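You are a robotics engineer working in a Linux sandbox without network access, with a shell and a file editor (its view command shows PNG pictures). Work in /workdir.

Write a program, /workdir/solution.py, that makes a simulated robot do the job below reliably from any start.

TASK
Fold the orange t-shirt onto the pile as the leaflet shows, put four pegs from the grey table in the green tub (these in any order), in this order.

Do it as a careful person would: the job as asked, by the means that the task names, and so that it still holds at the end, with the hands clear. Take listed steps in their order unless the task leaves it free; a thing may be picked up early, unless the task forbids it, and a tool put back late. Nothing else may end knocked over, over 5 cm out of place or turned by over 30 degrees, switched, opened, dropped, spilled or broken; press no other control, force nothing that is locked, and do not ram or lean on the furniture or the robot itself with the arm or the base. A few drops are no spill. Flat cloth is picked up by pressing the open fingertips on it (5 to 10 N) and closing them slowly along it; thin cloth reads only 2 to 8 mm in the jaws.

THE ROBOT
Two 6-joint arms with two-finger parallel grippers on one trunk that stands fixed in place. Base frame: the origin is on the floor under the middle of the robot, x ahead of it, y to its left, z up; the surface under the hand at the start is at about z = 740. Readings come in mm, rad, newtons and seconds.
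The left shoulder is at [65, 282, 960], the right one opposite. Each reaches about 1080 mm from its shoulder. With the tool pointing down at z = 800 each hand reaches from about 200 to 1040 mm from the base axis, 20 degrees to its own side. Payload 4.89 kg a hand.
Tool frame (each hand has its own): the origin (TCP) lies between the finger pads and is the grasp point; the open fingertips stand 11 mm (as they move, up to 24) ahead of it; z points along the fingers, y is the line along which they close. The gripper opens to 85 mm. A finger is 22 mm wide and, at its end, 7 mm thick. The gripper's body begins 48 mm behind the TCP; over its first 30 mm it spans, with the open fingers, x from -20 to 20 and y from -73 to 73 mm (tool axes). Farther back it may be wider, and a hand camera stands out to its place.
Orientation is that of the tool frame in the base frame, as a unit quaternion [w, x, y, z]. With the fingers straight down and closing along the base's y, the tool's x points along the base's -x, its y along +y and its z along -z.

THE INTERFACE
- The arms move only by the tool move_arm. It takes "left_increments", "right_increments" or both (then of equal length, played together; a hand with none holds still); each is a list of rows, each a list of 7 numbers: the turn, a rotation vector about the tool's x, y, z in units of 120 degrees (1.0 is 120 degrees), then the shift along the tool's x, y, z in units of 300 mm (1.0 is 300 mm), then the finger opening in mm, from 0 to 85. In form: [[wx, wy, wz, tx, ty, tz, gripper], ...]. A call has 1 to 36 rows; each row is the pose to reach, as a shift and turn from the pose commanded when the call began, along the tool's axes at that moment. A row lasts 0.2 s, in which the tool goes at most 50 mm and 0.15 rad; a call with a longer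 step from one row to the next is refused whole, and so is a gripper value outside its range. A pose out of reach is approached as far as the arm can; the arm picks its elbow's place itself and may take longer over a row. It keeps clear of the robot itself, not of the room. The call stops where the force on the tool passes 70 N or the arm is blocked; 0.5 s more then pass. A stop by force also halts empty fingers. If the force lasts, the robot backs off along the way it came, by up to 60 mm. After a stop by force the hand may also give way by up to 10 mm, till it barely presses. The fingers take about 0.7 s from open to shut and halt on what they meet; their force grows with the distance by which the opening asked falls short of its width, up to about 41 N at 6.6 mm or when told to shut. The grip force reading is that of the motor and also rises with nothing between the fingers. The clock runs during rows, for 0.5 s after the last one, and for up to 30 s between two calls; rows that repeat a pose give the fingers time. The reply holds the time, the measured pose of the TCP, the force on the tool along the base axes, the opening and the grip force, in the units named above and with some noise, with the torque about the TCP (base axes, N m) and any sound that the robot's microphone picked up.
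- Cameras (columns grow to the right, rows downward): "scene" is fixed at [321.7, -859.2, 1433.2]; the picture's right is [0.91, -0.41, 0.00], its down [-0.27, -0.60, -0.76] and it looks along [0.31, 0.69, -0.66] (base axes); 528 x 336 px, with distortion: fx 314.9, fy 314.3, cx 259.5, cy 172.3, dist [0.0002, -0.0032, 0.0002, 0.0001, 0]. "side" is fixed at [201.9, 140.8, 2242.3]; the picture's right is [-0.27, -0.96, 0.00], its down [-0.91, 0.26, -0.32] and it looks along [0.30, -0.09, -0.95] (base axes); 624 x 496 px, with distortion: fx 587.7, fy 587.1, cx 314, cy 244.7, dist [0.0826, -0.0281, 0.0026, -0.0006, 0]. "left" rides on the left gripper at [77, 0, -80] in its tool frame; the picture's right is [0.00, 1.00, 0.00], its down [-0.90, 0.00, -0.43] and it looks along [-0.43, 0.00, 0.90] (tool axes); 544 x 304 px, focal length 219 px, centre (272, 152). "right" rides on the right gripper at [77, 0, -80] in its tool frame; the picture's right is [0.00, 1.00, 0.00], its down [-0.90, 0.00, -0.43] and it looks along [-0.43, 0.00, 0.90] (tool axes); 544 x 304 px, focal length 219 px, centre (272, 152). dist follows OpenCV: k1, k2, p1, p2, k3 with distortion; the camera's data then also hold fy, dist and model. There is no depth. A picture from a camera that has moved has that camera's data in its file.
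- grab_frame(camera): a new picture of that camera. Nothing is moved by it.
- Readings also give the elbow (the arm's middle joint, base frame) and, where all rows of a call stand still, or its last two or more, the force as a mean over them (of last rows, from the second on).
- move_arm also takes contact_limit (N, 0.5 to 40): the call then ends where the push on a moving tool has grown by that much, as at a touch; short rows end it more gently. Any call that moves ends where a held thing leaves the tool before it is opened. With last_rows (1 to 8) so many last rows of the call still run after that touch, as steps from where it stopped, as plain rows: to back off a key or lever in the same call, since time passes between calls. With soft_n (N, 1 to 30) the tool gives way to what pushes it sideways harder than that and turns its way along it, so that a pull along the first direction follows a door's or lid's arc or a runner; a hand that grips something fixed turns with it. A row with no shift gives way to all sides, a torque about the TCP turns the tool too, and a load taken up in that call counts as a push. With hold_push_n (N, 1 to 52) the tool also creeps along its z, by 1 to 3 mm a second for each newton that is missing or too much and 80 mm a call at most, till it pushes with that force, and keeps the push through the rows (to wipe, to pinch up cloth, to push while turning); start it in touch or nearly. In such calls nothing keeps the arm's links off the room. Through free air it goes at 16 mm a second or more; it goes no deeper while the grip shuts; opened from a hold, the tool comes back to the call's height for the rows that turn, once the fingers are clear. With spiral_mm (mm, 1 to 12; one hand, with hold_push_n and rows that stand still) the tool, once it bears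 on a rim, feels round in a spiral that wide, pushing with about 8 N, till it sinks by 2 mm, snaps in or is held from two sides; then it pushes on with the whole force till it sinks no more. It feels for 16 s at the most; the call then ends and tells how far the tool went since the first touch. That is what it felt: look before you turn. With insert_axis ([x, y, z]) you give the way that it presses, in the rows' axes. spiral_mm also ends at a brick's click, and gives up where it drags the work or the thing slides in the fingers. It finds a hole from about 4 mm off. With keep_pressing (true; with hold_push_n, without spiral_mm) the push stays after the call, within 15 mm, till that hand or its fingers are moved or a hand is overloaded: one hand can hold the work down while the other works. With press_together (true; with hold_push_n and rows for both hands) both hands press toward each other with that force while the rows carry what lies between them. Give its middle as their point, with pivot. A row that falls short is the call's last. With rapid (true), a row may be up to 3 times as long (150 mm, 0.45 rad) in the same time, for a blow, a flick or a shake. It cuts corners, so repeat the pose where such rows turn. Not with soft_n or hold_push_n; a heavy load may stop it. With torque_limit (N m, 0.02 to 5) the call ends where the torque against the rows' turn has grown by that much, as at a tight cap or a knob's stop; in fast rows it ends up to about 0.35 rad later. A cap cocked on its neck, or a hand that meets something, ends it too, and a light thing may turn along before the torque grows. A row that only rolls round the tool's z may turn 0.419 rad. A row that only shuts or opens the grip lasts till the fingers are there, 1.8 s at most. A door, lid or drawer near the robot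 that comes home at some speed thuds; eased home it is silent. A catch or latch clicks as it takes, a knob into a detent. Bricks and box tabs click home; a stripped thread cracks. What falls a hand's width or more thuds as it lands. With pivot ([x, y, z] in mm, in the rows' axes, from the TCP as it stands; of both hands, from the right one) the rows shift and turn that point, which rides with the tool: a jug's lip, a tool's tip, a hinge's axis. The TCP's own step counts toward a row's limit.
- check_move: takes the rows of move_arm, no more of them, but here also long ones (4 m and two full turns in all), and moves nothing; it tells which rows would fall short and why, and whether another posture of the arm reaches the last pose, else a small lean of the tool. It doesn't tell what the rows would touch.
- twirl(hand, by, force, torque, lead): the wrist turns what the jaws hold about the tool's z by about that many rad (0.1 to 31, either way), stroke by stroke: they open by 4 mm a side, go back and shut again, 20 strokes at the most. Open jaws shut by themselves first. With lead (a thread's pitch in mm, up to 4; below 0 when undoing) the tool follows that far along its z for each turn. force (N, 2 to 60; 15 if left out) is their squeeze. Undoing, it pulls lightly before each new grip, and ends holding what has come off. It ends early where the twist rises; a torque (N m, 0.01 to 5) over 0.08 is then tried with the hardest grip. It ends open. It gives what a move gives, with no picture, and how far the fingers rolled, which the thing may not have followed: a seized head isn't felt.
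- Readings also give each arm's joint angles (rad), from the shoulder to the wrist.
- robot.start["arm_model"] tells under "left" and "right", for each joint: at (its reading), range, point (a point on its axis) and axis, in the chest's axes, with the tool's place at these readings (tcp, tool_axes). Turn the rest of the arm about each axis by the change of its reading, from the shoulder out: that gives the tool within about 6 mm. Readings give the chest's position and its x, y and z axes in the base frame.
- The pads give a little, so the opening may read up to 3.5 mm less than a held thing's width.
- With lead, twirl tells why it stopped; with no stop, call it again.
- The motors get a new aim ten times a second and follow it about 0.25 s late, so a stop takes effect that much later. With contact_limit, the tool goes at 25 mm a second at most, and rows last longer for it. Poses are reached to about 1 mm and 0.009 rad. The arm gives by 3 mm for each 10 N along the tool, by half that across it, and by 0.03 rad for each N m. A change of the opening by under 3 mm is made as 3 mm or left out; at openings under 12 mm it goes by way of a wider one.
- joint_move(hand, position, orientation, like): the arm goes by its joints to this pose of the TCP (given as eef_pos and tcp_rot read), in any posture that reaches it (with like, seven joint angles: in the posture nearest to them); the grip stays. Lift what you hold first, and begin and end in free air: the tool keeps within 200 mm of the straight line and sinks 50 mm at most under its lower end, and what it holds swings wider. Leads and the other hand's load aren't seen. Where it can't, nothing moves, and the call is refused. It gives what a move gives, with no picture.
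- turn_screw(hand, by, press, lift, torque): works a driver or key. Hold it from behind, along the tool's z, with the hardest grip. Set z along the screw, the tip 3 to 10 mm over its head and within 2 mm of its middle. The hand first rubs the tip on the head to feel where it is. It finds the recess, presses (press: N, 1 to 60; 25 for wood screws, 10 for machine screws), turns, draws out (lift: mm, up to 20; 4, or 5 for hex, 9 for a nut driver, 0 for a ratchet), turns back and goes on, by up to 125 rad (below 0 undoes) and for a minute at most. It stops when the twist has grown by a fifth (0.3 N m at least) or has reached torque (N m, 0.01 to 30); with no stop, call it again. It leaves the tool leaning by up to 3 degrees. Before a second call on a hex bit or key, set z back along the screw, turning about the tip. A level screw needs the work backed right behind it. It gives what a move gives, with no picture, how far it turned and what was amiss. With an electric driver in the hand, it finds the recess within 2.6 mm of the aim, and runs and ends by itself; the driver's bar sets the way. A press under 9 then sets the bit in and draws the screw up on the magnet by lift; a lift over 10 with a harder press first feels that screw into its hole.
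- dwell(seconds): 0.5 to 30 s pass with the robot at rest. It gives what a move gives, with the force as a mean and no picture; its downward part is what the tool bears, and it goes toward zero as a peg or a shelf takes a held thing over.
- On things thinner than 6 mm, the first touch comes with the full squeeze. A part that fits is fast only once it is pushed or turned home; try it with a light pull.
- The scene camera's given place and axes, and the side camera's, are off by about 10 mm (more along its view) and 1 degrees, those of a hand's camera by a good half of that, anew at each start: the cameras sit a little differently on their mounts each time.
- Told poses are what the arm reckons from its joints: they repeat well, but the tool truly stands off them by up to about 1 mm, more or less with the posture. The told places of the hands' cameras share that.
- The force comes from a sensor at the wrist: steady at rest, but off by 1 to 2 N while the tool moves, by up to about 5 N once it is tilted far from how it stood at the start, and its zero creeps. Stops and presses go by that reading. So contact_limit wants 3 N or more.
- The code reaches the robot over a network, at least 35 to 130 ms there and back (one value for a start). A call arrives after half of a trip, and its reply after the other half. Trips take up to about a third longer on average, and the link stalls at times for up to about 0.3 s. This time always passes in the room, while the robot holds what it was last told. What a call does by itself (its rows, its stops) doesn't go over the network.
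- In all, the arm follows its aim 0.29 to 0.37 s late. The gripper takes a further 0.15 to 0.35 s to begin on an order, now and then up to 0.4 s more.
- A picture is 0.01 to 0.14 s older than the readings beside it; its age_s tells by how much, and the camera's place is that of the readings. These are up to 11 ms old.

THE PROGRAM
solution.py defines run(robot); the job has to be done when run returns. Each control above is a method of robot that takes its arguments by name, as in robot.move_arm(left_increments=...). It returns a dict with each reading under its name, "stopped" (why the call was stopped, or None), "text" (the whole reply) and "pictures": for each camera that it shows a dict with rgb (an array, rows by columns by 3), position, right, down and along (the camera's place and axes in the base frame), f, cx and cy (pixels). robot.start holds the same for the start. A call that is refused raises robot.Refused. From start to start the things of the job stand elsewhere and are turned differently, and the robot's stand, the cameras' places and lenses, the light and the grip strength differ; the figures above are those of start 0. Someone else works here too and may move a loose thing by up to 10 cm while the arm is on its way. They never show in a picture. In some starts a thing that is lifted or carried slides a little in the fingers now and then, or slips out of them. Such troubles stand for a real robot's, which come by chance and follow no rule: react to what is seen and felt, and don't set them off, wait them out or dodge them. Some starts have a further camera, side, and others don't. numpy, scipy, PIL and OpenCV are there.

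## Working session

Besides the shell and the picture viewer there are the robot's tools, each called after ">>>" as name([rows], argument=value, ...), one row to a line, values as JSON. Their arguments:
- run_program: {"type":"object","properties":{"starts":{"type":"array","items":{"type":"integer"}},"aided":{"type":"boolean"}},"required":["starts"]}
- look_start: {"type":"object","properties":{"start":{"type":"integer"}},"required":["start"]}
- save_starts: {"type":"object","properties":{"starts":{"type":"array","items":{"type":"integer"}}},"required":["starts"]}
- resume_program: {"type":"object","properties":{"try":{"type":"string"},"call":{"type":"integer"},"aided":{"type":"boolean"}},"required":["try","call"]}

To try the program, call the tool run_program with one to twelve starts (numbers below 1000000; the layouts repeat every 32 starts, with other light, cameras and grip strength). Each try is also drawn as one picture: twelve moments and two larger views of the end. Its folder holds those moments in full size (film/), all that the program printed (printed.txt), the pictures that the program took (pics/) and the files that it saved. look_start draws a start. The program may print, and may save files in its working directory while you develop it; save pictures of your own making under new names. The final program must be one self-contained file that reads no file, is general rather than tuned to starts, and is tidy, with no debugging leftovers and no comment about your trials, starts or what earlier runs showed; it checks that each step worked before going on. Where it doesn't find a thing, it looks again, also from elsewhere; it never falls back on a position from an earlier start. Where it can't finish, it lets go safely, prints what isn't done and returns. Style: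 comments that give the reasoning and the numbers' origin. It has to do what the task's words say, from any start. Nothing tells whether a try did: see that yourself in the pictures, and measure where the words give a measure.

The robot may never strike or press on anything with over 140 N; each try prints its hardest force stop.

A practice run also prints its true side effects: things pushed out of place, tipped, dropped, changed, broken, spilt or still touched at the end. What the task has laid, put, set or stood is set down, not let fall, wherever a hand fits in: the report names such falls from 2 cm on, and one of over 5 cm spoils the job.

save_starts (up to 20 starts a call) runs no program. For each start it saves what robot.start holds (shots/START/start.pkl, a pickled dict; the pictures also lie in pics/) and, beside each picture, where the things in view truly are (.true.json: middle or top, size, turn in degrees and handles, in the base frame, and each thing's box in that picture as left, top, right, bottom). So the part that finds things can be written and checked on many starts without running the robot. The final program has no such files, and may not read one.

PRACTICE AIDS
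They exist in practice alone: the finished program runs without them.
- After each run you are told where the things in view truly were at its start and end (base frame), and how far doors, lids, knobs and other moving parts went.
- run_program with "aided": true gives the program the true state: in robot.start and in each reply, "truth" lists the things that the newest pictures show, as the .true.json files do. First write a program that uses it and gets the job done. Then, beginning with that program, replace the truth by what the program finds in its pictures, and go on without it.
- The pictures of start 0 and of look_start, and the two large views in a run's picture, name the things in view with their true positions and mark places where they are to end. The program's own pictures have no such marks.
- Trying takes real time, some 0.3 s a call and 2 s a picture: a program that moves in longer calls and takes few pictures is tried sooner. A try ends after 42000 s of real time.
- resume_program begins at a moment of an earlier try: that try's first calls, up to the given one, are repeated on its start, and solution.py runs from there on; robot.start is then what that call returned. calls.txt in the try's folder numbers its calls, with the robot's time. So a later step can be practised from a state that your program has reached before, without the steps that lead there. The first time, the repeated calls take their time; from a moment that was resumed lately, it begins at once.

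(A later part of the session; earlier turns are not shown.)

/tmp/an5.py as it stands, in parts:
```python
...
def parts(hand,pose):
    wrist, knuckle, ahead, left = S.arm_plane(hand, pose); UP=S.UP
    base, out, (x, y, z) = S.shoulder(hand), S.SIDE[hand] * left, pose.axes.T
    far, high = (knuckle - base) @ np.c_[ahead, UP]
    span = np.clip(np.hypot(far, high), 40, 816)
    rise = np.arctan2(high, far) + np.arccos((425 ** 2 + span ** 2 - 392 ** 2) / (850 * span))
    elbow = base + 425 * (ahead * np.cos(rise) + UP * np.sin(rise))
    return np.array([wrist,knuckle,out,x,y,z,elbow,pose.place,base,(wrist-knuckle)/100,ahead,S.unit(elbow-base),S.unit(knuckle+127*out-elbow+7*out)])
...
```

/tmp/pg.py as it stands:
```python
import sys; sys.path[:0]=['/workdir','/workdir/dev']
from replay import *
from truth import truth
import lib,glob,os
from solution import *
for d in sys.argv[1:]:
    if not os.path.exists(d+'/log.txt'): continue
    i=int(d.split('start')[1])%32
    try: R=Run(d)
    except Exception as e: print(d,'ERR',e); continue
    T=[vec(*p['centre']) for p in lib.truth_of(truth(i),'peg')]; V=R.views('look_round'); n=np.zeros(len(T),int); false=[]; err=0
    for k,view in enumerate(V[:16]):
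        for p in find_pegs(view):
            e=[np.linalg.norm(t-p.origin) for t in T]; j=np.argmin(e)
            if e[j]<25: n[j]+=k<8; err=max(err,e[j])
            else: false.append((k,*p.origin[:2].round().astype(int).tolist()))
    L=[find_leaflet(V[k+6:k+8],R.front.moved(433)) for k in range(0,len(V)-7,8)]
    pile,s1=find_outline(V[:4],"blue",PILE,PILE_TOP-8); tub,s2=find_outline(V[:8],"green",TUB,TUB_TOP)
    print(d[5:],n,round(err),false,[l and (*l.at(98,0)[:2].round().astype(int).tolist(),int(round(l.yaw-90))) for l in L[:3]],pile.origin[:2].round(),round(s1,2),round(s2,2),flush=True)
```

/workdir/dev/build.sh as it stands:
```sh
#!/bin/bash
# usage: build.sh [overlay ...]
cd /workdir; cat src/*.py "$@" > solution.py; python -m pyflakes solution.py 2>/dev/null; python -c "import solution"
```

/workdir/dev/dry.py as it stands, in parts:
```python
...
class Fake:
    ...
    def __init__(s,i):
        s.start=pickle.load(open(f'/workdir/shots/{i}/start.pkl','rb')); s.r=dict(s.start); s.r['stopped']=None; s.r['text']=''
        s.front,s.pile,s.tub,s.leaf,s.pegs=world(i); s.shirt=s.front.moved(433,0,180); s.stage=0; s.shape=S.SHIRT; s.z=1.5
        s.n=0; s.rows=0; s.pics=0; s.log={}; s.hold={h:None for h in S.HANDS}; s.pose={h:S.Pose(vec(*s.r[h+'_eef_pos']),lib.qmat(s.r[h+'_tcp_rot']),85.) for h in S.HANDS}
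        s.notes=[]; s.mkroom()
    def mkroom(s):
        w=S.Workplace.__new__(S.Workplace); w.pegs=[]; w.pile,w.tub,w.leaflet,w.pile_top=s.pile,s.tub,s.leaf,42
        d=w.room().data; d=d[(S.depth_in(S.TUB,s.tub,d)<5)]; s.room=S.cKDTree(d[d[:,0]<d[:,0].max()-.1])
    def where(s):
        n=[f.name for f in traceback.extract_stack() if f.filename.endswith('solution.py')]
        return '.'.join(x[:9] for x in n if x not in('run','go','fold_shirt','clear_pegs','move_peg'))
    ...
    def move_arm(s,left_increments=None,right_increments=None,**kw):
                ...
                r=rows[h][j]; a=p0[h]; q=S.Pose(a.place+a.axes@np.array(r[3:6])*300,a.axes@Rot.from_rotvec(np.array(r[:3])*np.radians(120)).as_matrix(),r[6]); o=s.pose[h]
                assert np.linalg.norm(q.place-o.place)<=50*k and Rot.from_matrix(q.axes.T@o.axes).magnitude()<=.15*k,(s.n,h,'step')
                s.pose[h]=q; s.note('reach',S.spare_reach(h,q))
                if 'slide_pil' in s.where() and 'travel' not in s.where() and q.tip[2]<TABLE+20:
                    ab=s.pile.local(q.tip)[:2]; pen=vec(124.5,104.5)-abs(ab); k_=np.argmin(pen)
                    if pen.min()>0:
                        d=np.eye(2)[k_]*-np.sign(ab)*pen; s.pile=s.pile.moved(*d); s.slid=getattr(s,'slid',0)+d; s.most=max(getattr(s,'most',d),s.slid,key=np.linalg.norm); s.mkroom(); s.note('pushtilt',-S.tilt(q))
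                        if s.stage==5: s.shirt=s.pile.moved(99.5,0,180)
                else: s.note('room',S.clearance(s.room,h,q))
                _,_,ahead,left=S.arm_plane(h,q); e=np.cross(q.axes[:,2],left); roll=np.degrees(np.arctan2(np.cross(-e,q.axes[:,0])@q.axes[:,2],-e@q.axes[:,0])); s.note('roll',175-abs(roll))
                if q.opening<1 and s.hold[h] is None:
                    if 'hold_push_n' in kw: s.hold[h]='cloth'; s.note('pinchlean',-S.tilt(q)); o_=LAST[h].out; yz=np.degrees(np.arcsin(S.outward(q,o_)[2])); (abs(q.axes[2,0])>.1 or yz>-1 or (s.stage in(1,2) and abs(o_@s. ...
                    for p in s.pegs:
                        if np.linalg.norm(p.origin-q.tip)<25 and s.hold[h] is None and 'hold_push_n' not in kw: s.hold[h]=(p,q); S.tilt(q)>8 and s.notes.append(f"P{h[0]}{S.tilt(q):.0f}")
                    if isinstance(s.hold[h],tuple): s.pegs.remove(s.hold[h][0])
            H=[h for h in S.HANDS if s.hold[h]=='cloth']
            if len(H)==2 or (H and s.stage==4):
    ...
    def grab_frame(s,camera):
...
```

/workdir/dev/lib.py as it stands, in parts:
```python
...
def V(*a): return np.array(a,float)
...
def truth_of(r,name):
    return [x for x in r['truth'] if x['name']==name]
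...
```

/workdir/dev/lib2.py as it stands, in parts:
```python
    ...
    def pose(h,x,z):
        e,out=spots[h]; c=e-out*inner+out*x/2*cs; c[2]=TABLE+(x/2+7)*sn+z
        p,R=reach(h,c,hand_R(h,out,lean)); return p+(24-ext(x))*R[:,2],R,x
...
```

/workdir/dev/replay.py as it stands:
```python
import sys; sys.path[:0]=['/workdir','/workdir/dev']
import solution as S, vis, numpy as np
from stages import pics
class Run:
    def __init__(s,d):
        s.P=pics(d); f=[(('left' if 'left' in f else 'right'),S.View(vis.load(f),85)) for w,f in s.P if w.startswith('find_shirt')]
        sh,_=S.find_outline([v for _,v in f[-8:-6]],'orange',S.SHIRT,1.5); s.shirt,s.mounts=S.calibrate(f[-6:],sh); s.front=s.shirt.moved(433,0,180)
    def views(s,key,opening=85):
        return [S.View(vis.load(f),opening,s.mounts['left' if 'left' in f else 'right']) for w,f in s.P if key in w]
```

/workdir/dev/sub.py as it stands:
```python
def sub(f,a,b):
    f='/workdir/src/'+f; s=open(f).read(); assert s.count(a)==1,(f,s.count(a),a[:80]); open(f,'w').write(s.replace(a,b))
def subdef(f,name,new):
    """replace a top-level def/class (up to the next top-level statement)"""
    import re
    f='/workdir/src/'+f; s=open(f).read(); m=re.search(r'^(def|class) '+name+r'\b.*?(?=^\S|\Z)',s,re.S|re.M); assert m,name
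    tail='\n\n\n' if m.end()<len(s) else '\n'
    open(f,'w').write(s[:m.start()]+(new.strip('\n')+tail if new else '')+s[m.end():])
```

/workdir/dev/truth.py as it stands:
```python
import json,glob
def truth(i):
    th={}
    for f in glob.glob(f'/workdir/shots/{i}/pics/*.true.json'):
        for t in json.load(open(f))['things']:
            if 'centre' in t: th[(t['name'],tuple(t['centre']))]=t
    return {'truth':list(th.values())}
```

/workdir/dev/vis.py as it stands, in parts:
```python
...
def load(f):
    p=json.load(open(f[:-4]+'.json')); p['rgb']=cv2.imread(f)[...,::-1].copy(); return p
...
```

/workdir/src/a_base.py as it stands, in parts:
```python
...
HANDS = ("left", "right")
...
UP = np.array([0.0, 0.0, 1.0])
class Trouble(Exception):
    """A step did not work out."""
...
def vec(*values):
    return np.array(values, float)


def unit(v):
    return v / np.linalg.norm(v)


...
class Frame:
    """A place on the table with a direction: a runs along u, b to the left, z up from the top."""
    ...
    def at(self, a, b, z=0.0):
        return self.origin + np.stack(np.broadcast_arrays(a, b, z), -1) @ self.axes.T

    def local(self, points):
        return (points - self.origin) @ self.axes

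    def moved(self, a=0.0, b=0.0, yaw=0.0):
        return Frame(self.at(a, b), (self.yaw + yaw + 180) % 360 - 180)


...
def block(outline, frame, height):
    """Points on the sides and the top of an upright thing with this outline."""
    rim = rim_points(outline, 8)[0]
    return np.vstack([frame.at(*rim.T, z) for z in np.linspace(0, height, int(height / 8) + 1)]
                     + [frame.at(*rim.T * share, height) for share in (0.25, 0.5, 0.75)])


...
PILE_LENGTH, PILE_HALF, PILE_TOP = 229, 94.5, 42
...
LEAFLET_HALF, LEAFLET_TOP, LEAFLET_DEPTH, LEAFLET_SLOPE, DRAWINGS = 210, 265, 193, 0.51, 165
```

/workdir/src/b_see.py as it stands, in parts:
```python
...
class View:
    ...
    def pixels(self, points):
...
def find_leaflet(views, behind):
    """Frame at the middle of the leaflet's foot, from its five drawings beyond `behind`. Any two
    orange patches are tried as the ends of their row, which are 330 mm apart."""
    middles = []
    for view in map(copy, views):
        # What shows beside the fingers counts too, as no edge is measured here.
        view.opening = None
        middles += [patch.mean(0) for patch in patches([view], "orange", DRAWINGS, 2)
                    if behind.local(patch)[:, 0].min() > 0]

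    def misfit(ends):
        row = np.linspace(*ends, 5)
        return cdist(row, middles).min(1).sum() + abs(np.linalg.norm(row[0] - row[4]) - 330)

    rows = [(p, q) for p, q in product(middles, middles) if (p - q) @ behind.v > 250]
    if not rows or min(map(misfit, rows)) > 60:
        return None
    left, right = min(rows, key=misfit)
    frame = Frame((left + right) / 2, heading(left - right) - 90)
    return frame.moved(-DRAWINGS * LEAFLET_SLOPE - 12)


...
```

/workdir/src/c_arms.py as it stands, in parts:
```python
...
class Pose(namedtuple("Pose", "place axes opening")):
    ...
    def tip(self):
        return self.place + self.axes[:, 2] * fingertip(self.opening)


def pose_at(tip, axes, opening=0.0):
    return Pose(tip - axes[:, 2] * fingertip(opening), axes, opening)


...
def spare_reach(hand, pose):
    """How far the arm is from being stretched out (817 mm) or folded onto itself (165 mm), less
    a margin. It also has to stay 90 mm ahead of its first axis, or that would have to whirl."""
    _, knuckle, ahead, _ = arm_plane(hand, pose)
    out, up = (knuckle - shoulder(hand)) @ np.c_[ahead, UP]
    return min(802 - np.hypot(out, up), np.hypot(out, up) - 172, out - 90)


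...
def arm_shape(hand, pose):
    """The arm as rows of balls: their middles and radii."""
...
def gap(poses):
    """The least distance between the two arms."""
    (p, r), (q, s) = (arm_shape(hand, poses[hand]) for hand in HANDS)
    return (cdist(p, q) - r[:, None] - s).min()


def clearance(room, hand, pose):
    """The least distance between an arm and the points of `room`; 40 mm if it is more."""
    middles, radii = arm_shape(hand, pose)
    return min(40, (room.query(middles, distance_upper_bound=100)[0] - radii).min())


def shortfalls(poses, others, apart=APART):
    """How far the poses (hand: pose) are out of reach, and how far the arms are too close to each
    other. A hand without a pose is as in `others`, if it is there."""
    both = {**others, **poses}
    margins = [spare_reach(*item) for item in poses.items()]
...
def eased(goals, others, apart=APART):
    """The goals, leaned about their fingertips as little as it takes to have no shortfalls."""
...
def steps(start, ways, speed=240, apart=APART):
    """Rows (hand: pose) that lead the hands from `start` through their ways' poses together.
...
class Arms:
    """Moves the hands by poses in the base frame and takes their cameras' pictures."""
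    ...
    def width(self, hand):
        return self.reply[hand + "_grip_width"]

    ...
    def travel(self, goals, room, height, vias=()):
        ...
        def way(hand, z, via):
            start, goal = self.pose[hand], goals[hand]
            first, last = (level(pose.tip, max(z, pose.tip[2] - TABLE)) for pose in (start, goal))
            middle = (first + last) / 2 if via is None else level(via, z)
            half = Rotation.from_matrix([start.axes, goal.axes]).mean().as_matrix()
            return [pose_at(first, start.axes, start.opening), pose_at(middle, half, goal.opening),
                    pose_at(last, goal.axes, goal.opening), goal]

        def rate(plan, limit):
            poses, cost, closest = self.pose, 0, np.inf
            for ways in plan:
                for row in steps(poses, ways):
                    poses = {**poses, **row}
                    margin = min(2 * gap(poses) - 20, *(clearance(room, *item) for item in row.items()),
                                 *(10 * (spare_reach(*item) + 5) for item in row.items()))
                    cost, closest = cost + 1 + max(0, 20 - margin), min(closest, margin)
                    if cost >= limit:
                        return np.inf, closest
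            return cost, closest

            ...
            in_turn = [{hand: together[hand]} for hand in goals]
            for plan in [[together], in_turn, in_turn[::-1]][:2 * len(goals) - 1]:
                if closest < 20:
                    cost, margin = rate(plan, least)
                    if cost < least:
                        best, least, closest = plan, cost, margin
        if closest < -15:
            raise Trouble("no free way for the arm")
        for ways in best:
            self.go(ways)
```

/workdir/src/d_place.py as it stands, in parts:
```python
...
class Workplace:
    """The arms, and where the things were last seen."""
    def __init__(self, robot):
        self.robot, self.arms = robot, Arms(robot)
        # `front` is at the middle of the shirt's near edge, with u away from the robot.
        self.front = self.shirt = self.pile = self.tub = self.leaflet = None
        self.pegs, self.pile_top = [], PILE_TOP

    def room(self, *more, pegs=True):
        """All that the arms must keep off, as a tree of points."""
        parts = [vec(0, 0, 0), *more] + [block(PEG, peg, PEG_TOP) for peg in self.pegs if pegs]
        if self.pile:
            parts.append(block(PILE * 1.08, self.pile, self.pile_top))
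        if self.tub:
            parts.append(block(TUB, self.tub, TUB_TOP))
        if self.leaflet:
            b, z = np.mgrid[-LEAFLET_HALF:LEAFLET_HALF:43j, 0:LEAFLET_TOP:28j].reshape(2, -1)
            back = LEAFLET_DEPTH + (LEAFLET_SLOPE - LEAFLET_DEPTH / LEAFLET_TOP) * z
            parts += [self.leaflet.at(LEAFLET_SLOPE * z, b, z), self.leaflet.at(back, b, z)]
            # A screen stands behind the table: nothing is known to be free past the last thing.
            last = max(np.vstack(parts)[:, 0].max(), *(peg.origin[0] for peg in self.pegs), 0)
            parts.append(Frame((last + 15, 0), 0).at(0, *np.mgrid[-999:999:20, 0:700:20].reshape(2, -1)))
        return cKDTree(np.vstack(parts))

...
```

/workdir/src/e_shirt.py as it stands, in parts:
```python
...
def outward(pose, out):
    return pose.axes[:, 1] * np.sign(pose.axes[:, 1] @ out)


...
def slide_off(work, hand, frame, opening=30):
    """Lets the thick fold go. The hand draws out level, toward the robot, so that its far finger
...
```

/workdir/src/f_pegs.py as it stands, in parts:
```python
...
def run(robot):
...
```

View /tmp/a.png

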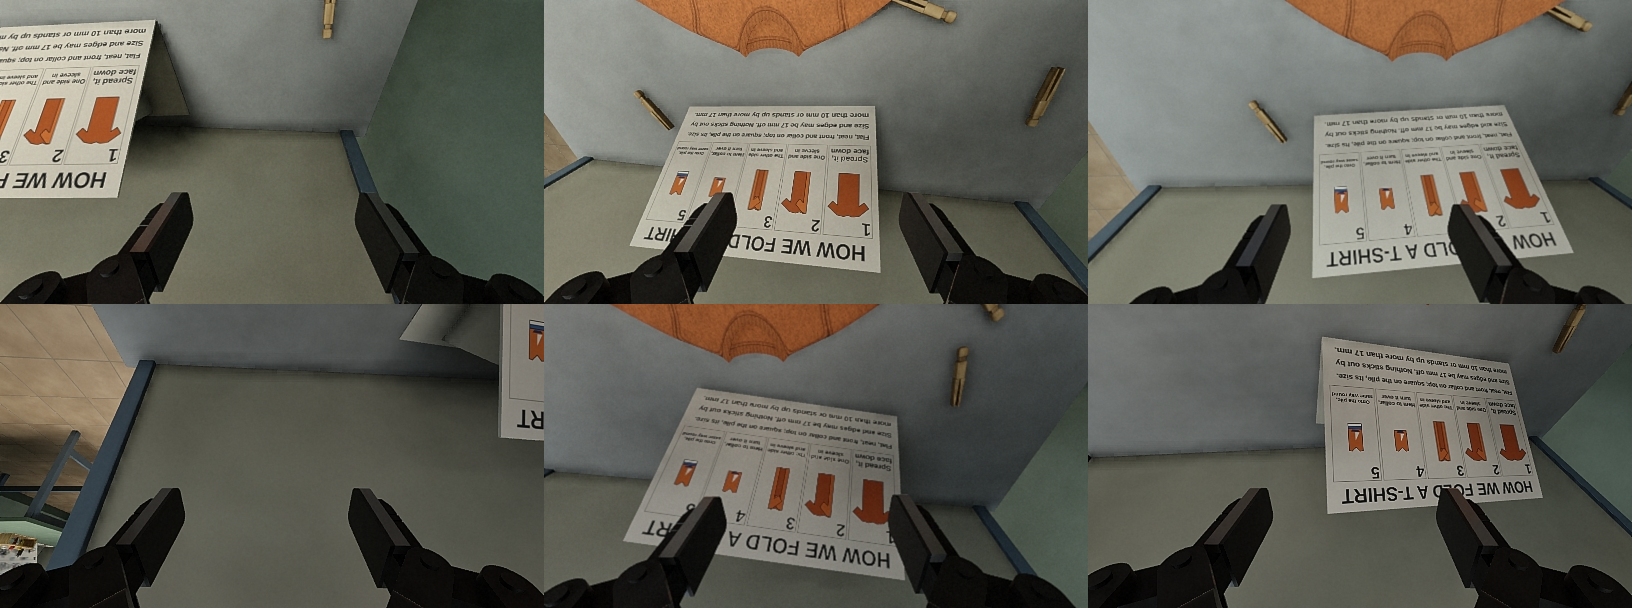

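```bash
cd /workdir; cat > /tmp/ed.py <<'E'
import sys; sys.path.insert(0,'/workdir/dev')
from sub import *
sub('b_see.py','LEAFLET_SLOPE - 12)','LEAFLET_SLOPE - 18)')
subdef('c_arms.py','clearance','''
def clearance(room, hand, pose):
    """The least distance between an arm and the points of `room`; 40 mm if it is more. Shut jaws
    are taken to hold a peg, which lies level and stands out by up to 70 mm."""
    middles, radii = arm_shape(hand, pose)
    if pose.opening == 0:
        peg = pose.tip + unit(np.cross(UP, pose.axes[:, 1])) * np.linspace(-62, 62, 11)[:, None]
        middles, radii = np.vstack([middles, peg]), np.r_[radii, [9] * len(peg)]
    return min(40, (room.query(middles, distance_upper_bound=100)[0] - radii).min())
''')
sub('c_arms.py','cost + 1 + max(0, 20 - margin), min','cost + 1 + 3 * max(0, 20 - margin), min')
sub('d_place.py','''            b, z = np.mgrid[-LEAFLET_HALF:LEAFLET_HALF:43j, 0:LEAFLET_TOP:28j].reshape(2, -1)
            back = LEAFLET_DEPTH + (LEAFLET_SLOPE - LEAFLET_DEPTH / LEAFLET_TOP) * z
            parts += [self.leaflet.at(LEAFLET_SLOPE * z, b, z), self.leaflet.at(back, b, z)]
''','''            # The stand is a solid wedge, so that no way leads through it.
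            depth, b, z = np.mgrid[0:1:14j, -1:1:43j, 0:LEAFLET_TOP:28j].reshape(3, -1)
            a = LEAFLET_SLOPE * z + depth * LEAFLET_DEPTH * (1 - z / LEAFLET_TOP)
            parts.append(self.leaflet.at(a, b * (LEAFLET_HALF + 5), z))
''')
E
python /tmp/ed.py; head -30 dev/o_var.py; cat > /tmp/l.py <<'E'
import sys; sys.path[:0]=['/workdir','/workdir/dev']
from replay import *
import pickle,glob,os
L={}
for d in sorted(glob.glob('runs/01[1-9]_start*')+glob.glob('runs/0[2-9]*_start*')):
    i=int(d.split('start')[1])%32
    if i in L or not os.path.exists(d+'/log.txt'): continue
    try:
        R=Run(d); V=R.views('look_round'); l=S.find_leaflet(V[6:8],R.front.moved(433)); L[i]=(*l.origin[:2],l.yaw)
    except Exception as e: pass
print(sorted(L)); pickle.dump(L,open('dev/leaf.pkl','wb'))
E
cp /tmp/l.py dev/leaves.py; cp /tmp/pg.py dev/seecheck.py; dev/build.sh; python dev/leaves.py 2>&1 | grep -v Warn; dev/dryall.sh
```

```text
_KEYS = {(574.7, 304.2, 1059.6): 0, (580.3, 167.7, 1059.1): 1, (672.7, 409.3, 1076.4): 2, (647.3, 310.6, 1021.6): 3, (612.8, 358.8, 1011.3): 4, (636.8, 289.9, 988.5): 5, (647.8, 295.7, 985.9): 6, (589.2, 308.3, 1005.5): 7, (585.4, 240.5, 987.2): 8, (616.3, 404.7, 987.6): 9, (557.0, 243.9, 1057.3): 10, (560.0, -16.1, 1050.4): 11, (656.9, 285.1, 1027.9): 12, (641.3, 320.1, 1062.6): 13, (656.9, 316.1, 1008.1): 14, (545.0, 256.9, 1065.8): 15, (667.6, 342.9, 997.8): 16, (638.0, 276.7, 1041.3): 17, (516.6, 217.6, 994.2): 18, (525.1, 195.2, 1077.9): 19, (547.4, 301.1, 1062.6): 20, (598.6, 236.4, 1029.5): 21, (631.2, 357.1, 992.4): 22, (543.8, 326.2, 1038.3): 23, (642.4, 373.8, 1066.0): 24, (576.2, 356.9, 1008.3): 25, (587.7, 279.5, 1012.9): 26, (617.5, 354.8, 1069.9): 27, (523.9, 474.8, 1077.4): 28, (586.7, 328.2, 1009.3): 29, (567.4, 359.3, 1080.8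): 30, (643.0, 350.6, 1077.5): 31}
_ONE, _DRAG = (0, 8), (16, 19)
_lay0 = lay_on_pile
def lay_on_pile(work, views):
    global TABLE
    p = work.robot.start["left_eef_pos"]; L = min(_KEYS.items(), key=lambda k: np.linalg.norm(np.subtract(k[0][:2], p[:2])))[1]
    import builtins
    if L in _ONE:
        globals()["filter"] = lambda f, x: iter(())
    if L not in _DRAG:
        return _lay0(work, views)
    see0 = see_pile; true = {}
    def see(work):
        see0(work); true["p"] = work.pile; work.pile = work.pile.moved(0, 75)
    globals()["see_pile"] = see
    _lay0(work, views); pile = work.pile = true["p"]
    work.stand_by(*HANDS)
    V = work.look(pile, (-70, 40, 400, 0), hands=["right"])
    point = pile.at(0, 75 - 94, PILE_TOP + 10); off = np.nan_to_num(edge_offset(V, point, -pile.v, 30)); point = point - pile.v * off
    TABLE += PILE_TOP - 2
    room = work.room; work.room = lambda *a, **k: cKDTree([[0, 0, 0]])
    held = take_hold(work, {"right": Spot(point, -pile.v)}, BUNDLE, 10)
    pose = work.arms.pose["right"]; d = -pile.v * (pile.local(held["right"])[1] + 94.5 - 30)
    work.arms.go({"right": [pose_at(pose.tip + UP * 8 + d * f, pose.axes) for f in (0.1, 1)]}, speed=80)
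    slide_off(work, "right", pile.moved(0, 0, 90))
    TABLE -= PILE_TOP - 2; work.room = room
[0, 1, 2, 4, 6, 8, 10, 11, 12, 15, 16, 18, 19, 21, 23, 24, 26, 31]
0 113 {'room': (3, 'attempt.lay_on_pi')} shift35 Pr10  []
1 112 {'room': (3, 'attempt.lay_on_pi'), 'roll': (14, 'attempt.lay_on_pi.slide_off')} 0r11/-1 shift40  []
2 113 {'room': (3, 'attempt.lay_on_pi')} shift0  []
3 113 {'room': (3, 'attempt.lay_on_pi')} shift0  []
4 121 {'room': (3, 'attempt.lay_on_pi'), 'laylean': -56} shift-0 Pl14  []
5 113 {'reach': (-5, 'attempt.fold_hem.take_hold'), 'room': (3, 'attempt.lay_on_pi'), 'roll': (24, 'attempt.lay_on_pi.slide_off')} shift0 2l-0/-1 2r6/-7  []
6 100 {'room': (-8, 'attempt.fold_side'), 'roll': (18, 'attempt.lay_on_pi.slide_off'), 'gap': (11, 'attempt.lay_on_pi.slide_off')} 0r6/-3 shift-5 1r0/-3U Pr15  ['Looking again, because no free way for the arm.', 'Not all pegs are in the tub: no free way for the arm.']
7 117 {'room': (2, 'put_in_tu.set_down')} shift20  []
8 122 {'room': (3, 'attempt.lay_on_pi')} shift-30 Pl22  []
9 113 {'room': (3, 'attempt.lay_on_pi')} shift40 Pr10  []
10 111 {'room': (1, 'attempt.fold_side.take_hold')} shift-30 2l1/-0 Pr15  []
11 122 {'room': (2, 'put_in_tu.set_down'), 'roll': (17, 'attempt.lay_on_pi.slide_off'), 'pushtilt': -25, 'laylean': -53} 0r17/-3 shift87 2r10/-4 slid[  0. 131.]/[0. 1.] []
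12 113 {'room': (1, 'put_in_tu.set_down')} shift25  []
13 113 {'room': (3, 'attempt.lay_on_pi')} shift25 Pr15  []
14 121 {'room': (3, 'attempt.lay_on_pi')} shift0 Pl15  []
15 121 {'room': (3, 'attempt.lay_on_pi')} shift65 3r-7/-4 Pl20  []
16 112 {'room': (3, 'attempt.lay_on_pi')} shift-0 3r-12/-2  []
17 113 {'room': (3, 'attempt.lay_on_pi')} shift20  []
18 112 {'room': (-7, 'pass_on.carry_peg.travel')} shift-0 Pr42  []
19 113 {'room': (3, 'attempt.lay_on_pi')} shift5  []
20 122 {'room': (3, 'attempt.lay_on_pi')} shift45 Pl16  []
21 112 {'room': (-6, 'attempt.fold_side')} shift-5 1r-2/-3U 3l-7/-3 3r-21/1  []
22 113 {'room': (3, 'attempt.lay_on_pi')} shift-20 Pl10  []
23 112 {'reach': (-5, 'attempt.fold_hem.take_hold'), 'room': (-6, 'attempt.fold_side')} shift-20 1r-1/-3U 3r-19/0  []
24 111 {'room': (-5, 'attempt.fold_side')} shift10 1r-10/-3U 3r-25/-0 Pr35  []
25 112 {'room': (3, 'attempt.lay_on_pi')} 0l6/-2 shift0  []
26 123 {'room': (3, 'attempt.lay_on_pi'), 'pushtilt': -25, 'laylean': -50} shift-35 Pr10 slid[-130.    0.]/[0. 0.] []
27 122 {'room': (-7, 'pass_on.carry_peg.travel')} shift5 Pl15  []
28 113 {'room': (3, 'attempt.lay_on_pi')} shift30  []
29 113 {'room': (3, 'attempt.lay_on_pi')} shift-5 Pr20  []
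30 113 {'room': (3, 'attempt.fold_side.take_hold')} shift-5 Pr15  []
31 124 {'room': (3, 'attempt.lay_on_pi'), 'pushtilt': -25, 'laylean': -52} shift100 3r-11/-2 slid[-110.    0.]/[0. 0.] []
```

```bash
cd /workdir; sed -i "s/else: s.note('room',S.clearance(s.room,h,q))/else: s.note('room',S.clearance(s.room,h,q if isinstance(s.hold[h],tuple) else q._replace(opening=max(q.opening,.1))))/" dev/dry.py; cat > /tmp/d.py <<'E'
import sys; sys.path[:0]=['/workdir','/workdir/dev']
from dry import *
g=S.Arms.go
def go(self,ways,*a,**k):
    w=f.where()
    if 'pass_on' in w and 'travel' in w and 'stand' not in w:
        c=[round(S.clearance(f.room,*it)) for r in S.steps(self.pose,ways) for it in r.items()]; print(w,[(p.tip-vec(0,0,740)).round().astype(int).tolist() for p in list(ways.values())[0]], c)
    g(self,ways,*a,**k)
S.Arms.go=go
T=S.Trouble.__init__
def ti(self,*a): print('TROUBLE',a,f.where(),{h:p.tip.round() for h,p in f.pose.items()}); Exception.__init__(self,*a)
S.Trouble.__init__=ti
for i in map(int,sys.argv[1:]):
    f=Fake(i); print(i,f.leaf.origin.round(),round(f.leaf.yaw),[p.origin[:2].round() for p in f.pegs]); S.run(f)
E
python /tmp/d.py 6 18 27
```

```text
6 [710. -66. 740.] 0 [array([654., 418.]), array([ 937., -401.]), array([938., 291.]), array([ 795., -419.])]
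The shirt's edges (near, far, right, left) are off the pile's by [ 1. -1.  1.  1.] mm.
pass_on.pick_peg.travel.travel [[399, -429, 220], [597, -424, 165], [795, -419, 110], [795, -419, 76]] [40, 40, 40, 40, 40, 40, 40, 40, 40, 40, 40, 40]
pass_on.carry_peg.travel [[795, -418, 315], [576, -284, 315], [356, -151, 315], [356, -151, 15]] [40, 40, 40, 40, 40, 40, 40, 40, 40, 40, 40, 40, 40, 40, 40, 40, 40, 40, 40, 40, 40, 40, 40, 40, 40]
pass_on.pick_peg.travel.travel [[399, -429, 220], [651, -418, 165], [903, -407, 110], [903, -407, 76]] [40, 40, 40, 40, 40, 40, 40, 40, 40, 40, 40, 40, 40, 40]
TROUBLE ('no free way for the arm',) pass_on.carry_peg.travel {'left': array([365., 330., 960.]), 'right': array([ 912., -405.,  787.])}
Looking again, because no free way for the arm.
TROUBLE ('no free way for the arm',) look_roun.look.travel.travel {'left': array([365., 330., 960.]), 'right': array([ 912., -405.,  890.])}
Not all pegs are in the tub: no free way for the arm.
18 [927. -34. 740.] 3 [array([701., 590.]), array([ 886., -582.]), array([849., 297.]), array([1110., -372.])]
The shirt's edges (near, far, right, left) are off the pile's by [ 0. -1.  1.  1.] mm.
pass_on.pick_peg.travel.travel [[609, -364, 220], [834, -385, 165], [1058, -407, 110], [1058, -407, 66]] [40, 40, 40, 40, 40, 40, 40, 40, 40, 40, 40, 40]
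pass_on.carry_peg.travel [[1076, -396, 80], [827, -122, 80], [556, -97, 80], [556, -97, 26]] [40, 40, 35, -1, -7, 0, 26, 40, 40, 40, 40, 40, 40, 40, 40, 40, 40]
pass_on.pick_peg.travel.travel [[609, -364, 220], [748, -472, 165], [886, -581, 110], [886, -581, 76]] [40, 40, 40, 40, 40, 40, 40, 40, 40, 40]
pass_on.carry_peg.travel [[887, -581, 315], [726, -334, 315], [565, -86, 315], [565, -86, 15]] [40, 40, 40, 40, 40, 40, 40, 40, 40, 40, 40, 40, 40, 40, 40, 40, 40, 40, 40, 40, 40, 40, 40, 40, 40, 40, 40]
The shirt is on the pile and the pegs are in the tub.
27 [884.   2. 740.] 3 [array([ 808., -446.]), array([ 570., -537.]), array([889., 422.]), array([919., 226.])]
The shirt's edges (near, far, right, left) are off the pile's by [ 0. -1.  1.  1.] mm.
pass_on.pick_peg.travel.travel [[563, 525, 110], [744, 393, 110], [924, 260, 110], [924, 260, 76]] [40, 40, 40, 40, 40, 40, 40, 40, 40, 40, 40, 40, 40, 40, 40, 40, 40, 40, 40, 40, 28, 28]
pass_on.carry_peg.travel [[922, 251, 80], [602, 197, 80], [518, -44, 80], [518, -44, 18]] [-7, 27, 40, 40, 40, 40, 40, 40, 40, 40, 40, 40, 40, 40, 40, 40]
pass_on.pick_peg.travel.travel [[562, -336, 220], [685, -391, 165], [808, -445, 110], [808, -445, 76]] [40, 40, 40, 40, 40, 40, 40, 40, 40, 40]
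pass_on.carry_peg.travel [[808, -445, 80], [610, 47, 80], [516, -58, 80], [516, -58, 15]] [40, 40, 40, 40, 40, 40, 40, 40, 40, 40, 40, 40, 40, 40, 40, 40, 40, 40]
pass_on.pick_peg.travel.travel [[562, -336, 220], [566, -436, 165], [570, -536, 110], [570, -536, 76]] [40, 40, 40, 40, 40, 40, 40, 40]
pass_on.carry_peg.travel [[570, -536, 315], [543, -297, 315], [516, -58, 315], [516, -58, 15]] [40, 40, 40, 40, 40, 40, 40, 40, 40, 40, 40, 40, 40, 40, 40, 40, 40, 40, 40, 40, 40, 40, 40, 40, 40]
The shirt is on the pile and the pegs are in the tub.
```

```bash
cd /workdir; cat > /tmp/ed.py <<'E'
import sys; sys.path.insert(0,'/workdir/dev')
from sub import *
s=open('/workdir/src/c_arms.py').read()
a=s.index('        def rate(plan, limit):'); b=s.index('        for ways in best:')
s=s[:a]+'''        def margin(poses, moving):
            return min(2 * gap(poses) - 20, *(clearance(room, h, poses[h]) for h in moving),
                       *(10 * (spare_reach(h, poses[h]) + 5) for h in moving))

        def rate(plan, limit):
            """Each row costs 1, and steeply more where less than 20 mm are to spare."""
            poses, cost, closest = self.pose, 0, np.inf
            for ways in plan:
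                for row in steps(poses, ways):
                    poses = {**poses, **row}
                    spare = margin(poses, row)
                    cost, closest = cost + 1 + max(0, 5 - spare / 4) ** 3, min(closest, spare)
                    if cost >= limit:
                        return np.inf, closest
            return cost, closest

        goals, best, least, closest = eased(goals, self.pose), None, np.inf, -np.inf
        for z, via in product((height, LEAFLET_TOP + 50), (None, *vias)):
            together = {hand: way(hand, z, via) for hand in goals}
            in_turn = [{hand: together[hand]} for hand in goals]
            for plan in [[together], in_turn, in_turn[::-1]][:2 * len(goals) - 1]:
                if closest < 20:
                    cost, spare = rate(plan, least)
                    if cost < least:
                        best, least, closest = plan, cost, spare
        # The balls are some 10 mm fatter than the arm, and a tight place may always be left.
        if closest < min(0, margin(self.pose, goals)) - 12:
            raise Trouble("no free way for the arm")
'''+s[b:]
open('/workdir/src/c_arms.py','w').write(s)
sub('d_place.py','''        self.pegs, self.pile_top = [], PILE_TOP
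''','''        self.pegs, self.pile_top, self.farthest = [], PILE_TOP, 0
''')
sub('d_place.py','''            # A screen stands behind the table: nothing is known to be free past the last thing.
            last = max(np.vstack(parts)[:, 0].max(), *(peg.origin[0] for peg in self.pegs), 0)
            parts.append(Frame((last + 15, 0), 0).at(0, *np.mgrid[-999:999:20, 0:700:20].reshape(2, -1)))
''','''            # A screen stands behind the table: little is known to be free past the last thing.
            self.farthest = max(self.farthest, np.vstack(parts)[:, 0].max())
            screen = Frame((self.farthest + 30, 0), 0)
            parts.append(screen.at(0, *np.mgrid[-999:999:20, 0:700:20].reshape(2, -1)))
''')
E
python /tmp/ed.py; sed -i 's/w.pegs=\[\];/w.pegs=[]; w.farthest=0;/' dev/dry.py; dev/build.sh; python /tmp/d.py 6 18; python - <<'E' 2>&1 | grep -v Warn
import sys; sys.path[:0]=['/workdir','/workdir/dev']
from replay import *
import pickle; L=pickle.load(open('dev/leaf.pkl','rb'))
from truth import truth; import lib, cv2
ims=[]
for s in (18,6,24,1,26,2):
    R=Run(f'runs/016_start{s}'); V=R.views('look_round'); v=V[5]
    g=S.Frame((0,R.front.origin[1]-450),0).at(R.front.origin[0]+np.arange(900,500,-2.)[:,None],np.arange(250,-250,-2.),0); u,w=v.pixels(g)
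    im=cv2.remap(np.ascontiguousarray(v.picture['rgb'][...,::-1]),u.astype('f'),w.astype('f'),1)
    far=max([S.block(S.PEG,S.Frame(p['centre'],p['yaw']),0)[:,0].max() for p in lib.truth_of(truth(s),'peg')]+[S.Frame(L[s][:2],L[s][2]).at(193,np.array([-210,210]))[:,0].max()])
    r=int((900-(far-R.front.origin[0]))/2); cv2.line(im,(0,r),(60,r),(0,0,255),1); ims.append(im)
cv2.imwrite('/tmp/a.png',np.hstack(ims))
E
```

```text
6 [710. -66. 740.] 0 [array([654., 418.]), array([ 937., -401.]), array([938., 291.]), array([ 795., -419.])]
The shirt's edges (near, far, right, left) are off the pile's by [ 1. -1.  1.  1.] mm.
pass_on.pick_peg.travel.travel [[399, -429, 220], [597, -424, 165], [795, -419, 110], [795, -419, 76]] [40, 40, 40, 40, 40, 40, 40, 40, 40, 40, 40, 40]
pass_on.carry_peg.travel [[795, -418, 80], [576, -284, 80], [356, -151, 80], [356, -151, 15]] [40, 40, 31, 25, 40, 40, 40, 40, 40, 40, 40, 40, 40, 40, 40]
pass_on.pick_peg.travel.travel [[399, -429, 220], [668, -415, 165], [937, -400, 110], [937, -400, 76]] [40, 40, 40, 40, 40, 40, 40, 40, 40, 40, 40, 40, 40, 40]
pass_on.carry_peg.travel [[938, -400, 80], [625, -339, 80], [356, -151, 80], [356, -151, 15]] [40, 40, 37, 28, 40, 40, 40, 40, 40, 40, 40, 40, 40, 40, 40, 40, 40]
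The shirt is on the pile and the pegs are in the tub.
18 [927. -34. 740.] 3 [array([701., 590.]), array([ 886., -582.]), array([849., 297.]), array([1110., -372.])]
The shirt's edges (near, far, right, left) are off the pile's by [ 0. -1.  1.  1.] mm.
pass_on.pick_peg.travel.travel [[609, -364, 220], [834, -385, 165], [1058, -407, 110], [1058, -407, 66]] [40, 40, 40, 40, 40, 40, 40, 40, 40, 40, 40, 40]
pass_on.carry_peg.travel [[1076, -396, 315], [816, -247, 315], [556, -97, 315], [556, -97, 26]] [40, 40, 40, 40, 40, 40, 40, 40, 40, 40, 40, 40, 40, 40, 40, 40, 40, 40, 40, 40, 40, 40, 40, 40, 40, 40, 40]
pass_on.pick_peg.travel.travel [[609, -364, 220], [748, -472, 165], [886, -581, 110], [886, -581, 76]] [40, 40, 40, 40, 40, 40, 40, 40, 40, 40]
pass_on.carry_peg.travel [[887, -581, 315], [726, -334, 315], [565, -86, 315], [565, -86, 15]] [40, 40, 40, 40, 40, 40, 40, 40, 40, 40, 40, 40, 40, 40, 40, 40, 40, 40, 40, 40, 40, 40, 40, 40, 40, 40, 40]
The shirt is on the pile and the pegs are in the tub.
```

View /tmp/a.png

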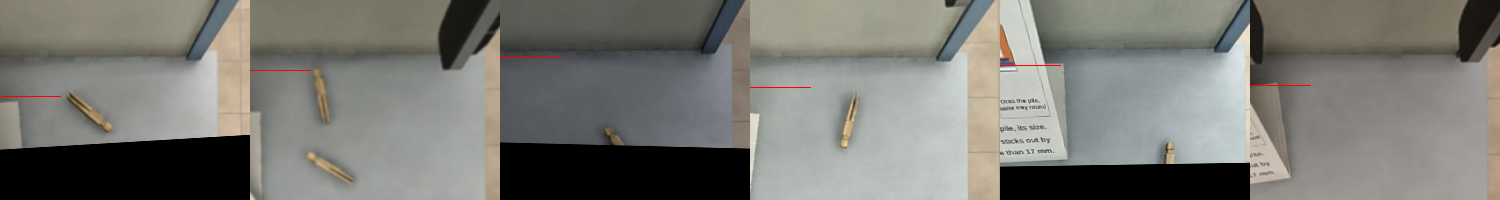

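```bash
cd /workdir; sed -i 's/self.farthest + 30/self.farthest + 20/' src/d_place.py; cat > dev/o_rel.py <<'E'


def _shape(work, pile, tag):
    r = work.robot.grab_frame(camera="scene"); arms = work.arms
    from PIL import Image
    T = [t for t in r.get("truth", []) if "orange" in t["name"]]
    loc = lambda p: pile.local(vec(*p[:2], p[2] if len(p) > 2 else 740)).round().astype(int).tolist()
    f = {h: np.round(arms.reply[h + "_contact_force"]).astype(int).tolist() for h in HANDS}
    print(tag, {h[0]: (loc(arms.pose[h].tip), arms.width(h), f[h]) for h in HANDS}, T and ([loc(c)[:2] for c in T[0]["corners"]], T[0]["top_z"]))
    for h in HANDS: work.robot.grab_frame(camera=h)

def run(robot):
    work = Workplace(robot); arms = work.arms
    for h in HANDS: arms.pose[h] = arms.pose[h]._replace(opening=0.)
    pile = Frame((554, -342), 2.3)
    _shape(work, pile, "start")
    go = arms.go
    def split(ways, **k):
        (hand, way), = ways.items()
        for i, j in ((0, 4), (4, 7), (7, 10), (10, 11), (11, 12), (12, 13)):
            try: go({hand: way[i:j]})
            except Trouble as t: print(t)
            _shape(work, pile, f"{hand}{j}")
    arms.go = split
    slide_off(work, "right", pile)
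E
dev/build.sh dev/o_rel.py
```

```text
(no output)
```

>>> resume_program(try="016_start15", call=82, aided=true)

```text
start 15: the program ran to its end; ended at 145 s after 27 calls; force stops 0; side effects: none; picture: runs/017_start15/film.png
truly, at the start (base frame, mm): orange t-shirt middle [687.0, -8.0, 742.0], its own corners (two of the hem, then the upper outer ends) [[454.0, 156.0, 742.0], [458.0, -177.0, 742.0], [804.0, -259.0, 743.0], [799.0, 246.0, 743.0]], the middle of its top edge [890.0, -6.0, 742.0], 100% lying open; peg middle [922.0, -498.0, 748.0], turned 34.0 degrees; green tub top [506.0, 473.0, 743.0], turned -96.0 degrees; peg middle [820.0, -415.0, 748.0], turned -21.0 degrees; peg middle [895.0, 439.0, 748.0], turned 16.0 degrees; peg middle [1021.0, 286.0, 748.0], turned -158.0 degrees; folded t-shirt middle [553.0, -340.0, 771.0], turned -88.0 degrees; folded t-shirt middle [553.0, -348.0, 750.0], turned -91.0 degrees; green tub middle [506.0, 473.0, 767.0], turned -96.0 degrees
truly, at the end (base frame, mm): orange t-shirt middle [518.0, -571.0, 752.0], its own corners (two of the hem, then the upper outer ends) [[360.0, -521.0, 700.0], [559.0, -464.0, 755.0], [470.0, -533.0, 745.0], [550.0, -517.0, 759.0]], the middle of its top edge [536.0, -454.0, 749.0], 32% lying open; peg middle [922.0, -498.0, 748.0], turned 34.0 degrees; green tub top [506.0, 473.0, 743.0], turned -96.0 degrees; peg middle [820.0, -415.0, 748.0], turned -21.0 degrees; peg middle [895.0, 439.0, 748.0], turned 16.0 degrees; peg middle [1021.0, 286.0, 748.0], turned -158.0 degrees; folded t-shirt middle [553.0, -340.0, 771.0], turned -88.0 degrees; folded t-shirt middle [552.0, -348.0, 750.0], turned -91.0 degrees
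start {'l': ([-81, 65, 53], 7.6, [3, 0, 6]), 'r': ([-85, -75, 53], 7.6, [3, 1, 5])} ([[105, -105], [109, 82], [-84, 87], [-87, -99]], 814.0)
right4 {'l': ([-81, 65, 53], 7.6, [4, 0, 6]), 'r': ([-100, -75, 54], 29.9, [1, 0, 1])} ([[106, -105], [109, 82], [-84, 87], [-100, -96]], 814.0)
right7 {'l': ([-81, 65, 53], 7.6, [3, -1, 6]), 'r': ([-123, -75, 55], 29.9, [1, 0, 0])} ([[107, 74], [-84, 87], [-119, -93], [93, -113]], 814.0)
right10 {'l': ([-81, 65, 53], 7.6, [3, -1, 6]), 'r': ([-144, -75, 63], 29.9, [1, 1, 0])} ([[83, 91], [-84, 87], [-132, -87], [72, -126]], 814.0)
right11 {'l': ([-81, 65, 53], 7.6, [1, -2, 6]), 'r': ([-150, -80, 93], 29.9, [2, 3, -1])} ([[81, 83], [-85, 86], [-137, -91], [58, -133]], 834.0)
right12 {'l': ([-81, 65, 53], 7.2, [-2, -13, 7]), 'r': ([-135, -115, 133], 29.9, [3, 13, -6])} ([[76, 67], [-87, 83], [-121, -122], [77, -111]], 871.0)
a move ended early (stopped in row 2 (left hand): the held thing left the tool; the commanded pose is now the measured one)
right13 {'l': ([-81, 65, 53], 0.0, [1, 0, 0]), 'r': ([-100, -185, 142], 29.5, [0, 0, 0])} ([[44, -314], [65, -120], [-211, -174], [-136, -302]], 792.0)
```

```bash
cd /workdir; ls runs/017_start15/pics | grep png | tr '\n' ' '; python - <<'E'
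import cv2,glob,numpy as np
d='runs/017_start15/pics/'
R=sorted(glob.glob(d+'*right.png')); L=sorted(glob.glob(d+'*left.png'))
R=R[-7:-1]; L=L[-7:-1]
c=lambda f:cv2.resize(cv2.imread(f)[60:304,130:414],None,fx=1,fy=1)
cv2.imwrite('/tmp/a.png',np.vstack([np.hstack([c(f) for f in R]),np.hstack([c(f) for f in L])]))
E
```

```text
104_scene.png 105_left.png 106_right.png 108_scene.png 109_left.png 110_right.png 112_scene.png 113_left.png 114_right.png 116_scene.png 117_left.png 118_right.png 120_scene.png 121_left.png 122_right.png 124_scene.png 125_left.png 126_right.png 128_scene.png 129_left.png 130_right.png 
```

View /tmp/a.png

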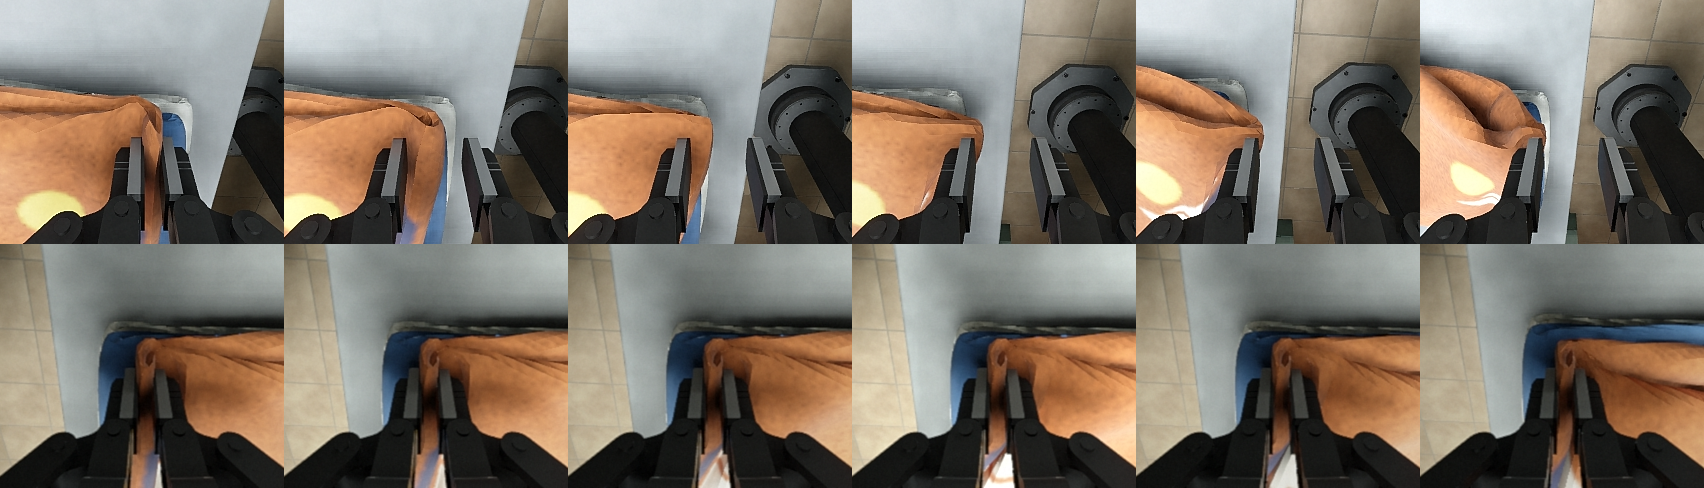

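```bash
cd /workdir; python - <<'E'
s=open('dev/o_rel.py').read()
s=s[:s.index('    go = arms.go')]+'''    home = dict(arms.pose)
    for k, path in enumerate(_PATH):
        ways = {}
        for h in HANDS:
            p = home[h]; y = outward(p, -pile.u)
            ways[h] = [pose_at(p.tip + y * o / 2 - pile.u * run + UP * z, p.axes, o) for run, z, o in path]
        try: arms.go(ways, apart=None)
        except Trouble as t: print(t)
        _shape(work, pile, f"step{k}")
'''
open('dev/o_rel.py','w').write(s)
E
cat > /tmp/v.py <<'E'
_PATH = [[(0,0,3),(0,0,9),(0,0,18),(0,0,30),(0,8,30),(2,16,30),(4,25,30)], [(6,40,30),(8,60,30),(8,100,30)]]
E
cat > dev/relpics.py <<'E'
import cv2,glob,numpy as np,sys
d=sorted(glob.glob('runs/*'))[-1]; print(open(d+'/printed.txt').read())
R=sorted(glob.glob(d+'/pics/*right.png')); L=sorted(glob.glob(d+'/pics/*left.png')); n=int(sys.argv[1])
c=lambda f:cv2.imread(f)[40:270,110:434]
cv2.imwrite('/tmp/a.png',np.hstack([c(f) for f in R[-n:]]+[c(f) for f in L[-n:]]))
E
dev/build.sh dev/o_rel.py /tmp/v.py
```

```text
(no output)
```

>>> resume_program(try="016_start15", call=82, aided=true)

```text
start 15: the program ran to its end; ended at 141 s after 11 calls; force stops 0; side effects: none; picture: runs/018_start15/film.png
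truly, at the start (base frame, mm): orange t-shirt middle [687.0, -8.0, 742.0], its own corners (two of the hem, then the upper outer ends) [[454.0, 156.0, 742.0], [458.0, -177.0, 742.0], [804.0, -259.0, 743.0], [799.0, 246.0, 743.0]], the middle of its top edge [890.0, -6.0, 742.0], 100% lying open; peg middle [922.0, -498.0, 748.0], turned 34.0 degrees; green tub top [506.0, 473.0, 743.0], turned -96.0 degrees; peg middle [820.0, -415.0, 748.0], turned -21.0 degrees; peg middle [895.0, 439.0, 748.0], turned 16.0 degrees; peg middle [1021.0, 286.0, 748.0], turned -158.0 degrees; folded t-shirt middle [553.0, -340.0, 771.0], turned -88.0 degrees; folded t-shirt middle [553.0, -348.0, 750.0], turned -91.0 degrees; green tub middle [506.0, 473.0, 767.0], turned -96.0 degrees
truly, at the end (base frame, mm): orange t-shirt middle [547.0, -350.0, 792.0], its own corners (two of the hem, then the upper outer ends) [[635.0, -280.0, 783.0], [631.0, -405.0, 785.0], [590.0, -299.0, 790.0], [593.0, -388.0, 801.0]], the middle of its top edge [669.0, -346.0, 783.0], 31% lying open; peg middle [922.0, -498.0, 748.0], turned 34.0 degrees; peg middle [820.0, -415.0, 748.0], turned -21.0 degrees; peg middle [895.0, 439.0, 748.0], turned 16.0 degrees; peg middle [1021.0, 286.0, 748.0], turned -158.0 degrees; folded t-shirt middle [553.0, -340.0, 771.0], turned -88.0 degrees; folded t-shirt middle [552.0, -348.0, 750.0], turned -91.0 degrees
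start {'l': ([-81, 65, 53], 7.6, [3, 0, 6]), 'r': ([-85, -75, 53], 7.6, [3, 1, 5])} ([[105, -105], [109, 82], [-84, 87], [-87, -99]], 814.0)
step0 {'l': ([-100, 65, 78], 30.2, [0, 0, 0]), 'r': ([-104, -75, 78], 29.9, [0, 0, 0])} ([[102, -106], [106, 82], [-98, 86], [-105, -95]], 811.0)
step1 {'l': ([-104, 65, 153], 30.2, [0, 0, 0]), 'r': ([-108, -75, 153], 29.9, [0, 0, 0])} ([[102, -106], [106, 82], [-98, 86], [-105, -95]], 811.0)
```

```bash
cd /workdir; python dev/relpics.py 2 >/dev/null
```

```text
(no output)
```

View /tmp/a.png

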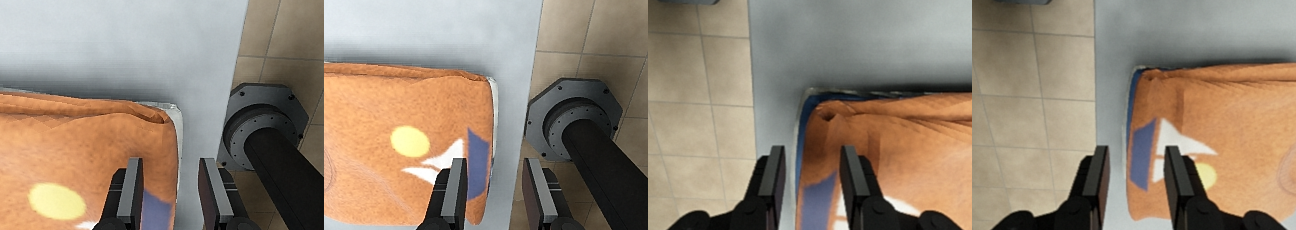

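```bash
cd /workdir; cat > /tmp/v.py <<'E'
_PATH = [[(0,0,3),(0,0,9),(0,0,18),(0,0,30),(0,8,30),(0,18,30),(0,25,30),(0,12,30),(8,10,30),(16,10,30),(24,10,30),(32,10,30),(40,12,30),(45,25,30)], [(40,60,30),(8,100,30)]]
E
dev/build.sh dev/o_rel.py /tmp/v.py
```

```text
(no output)
```

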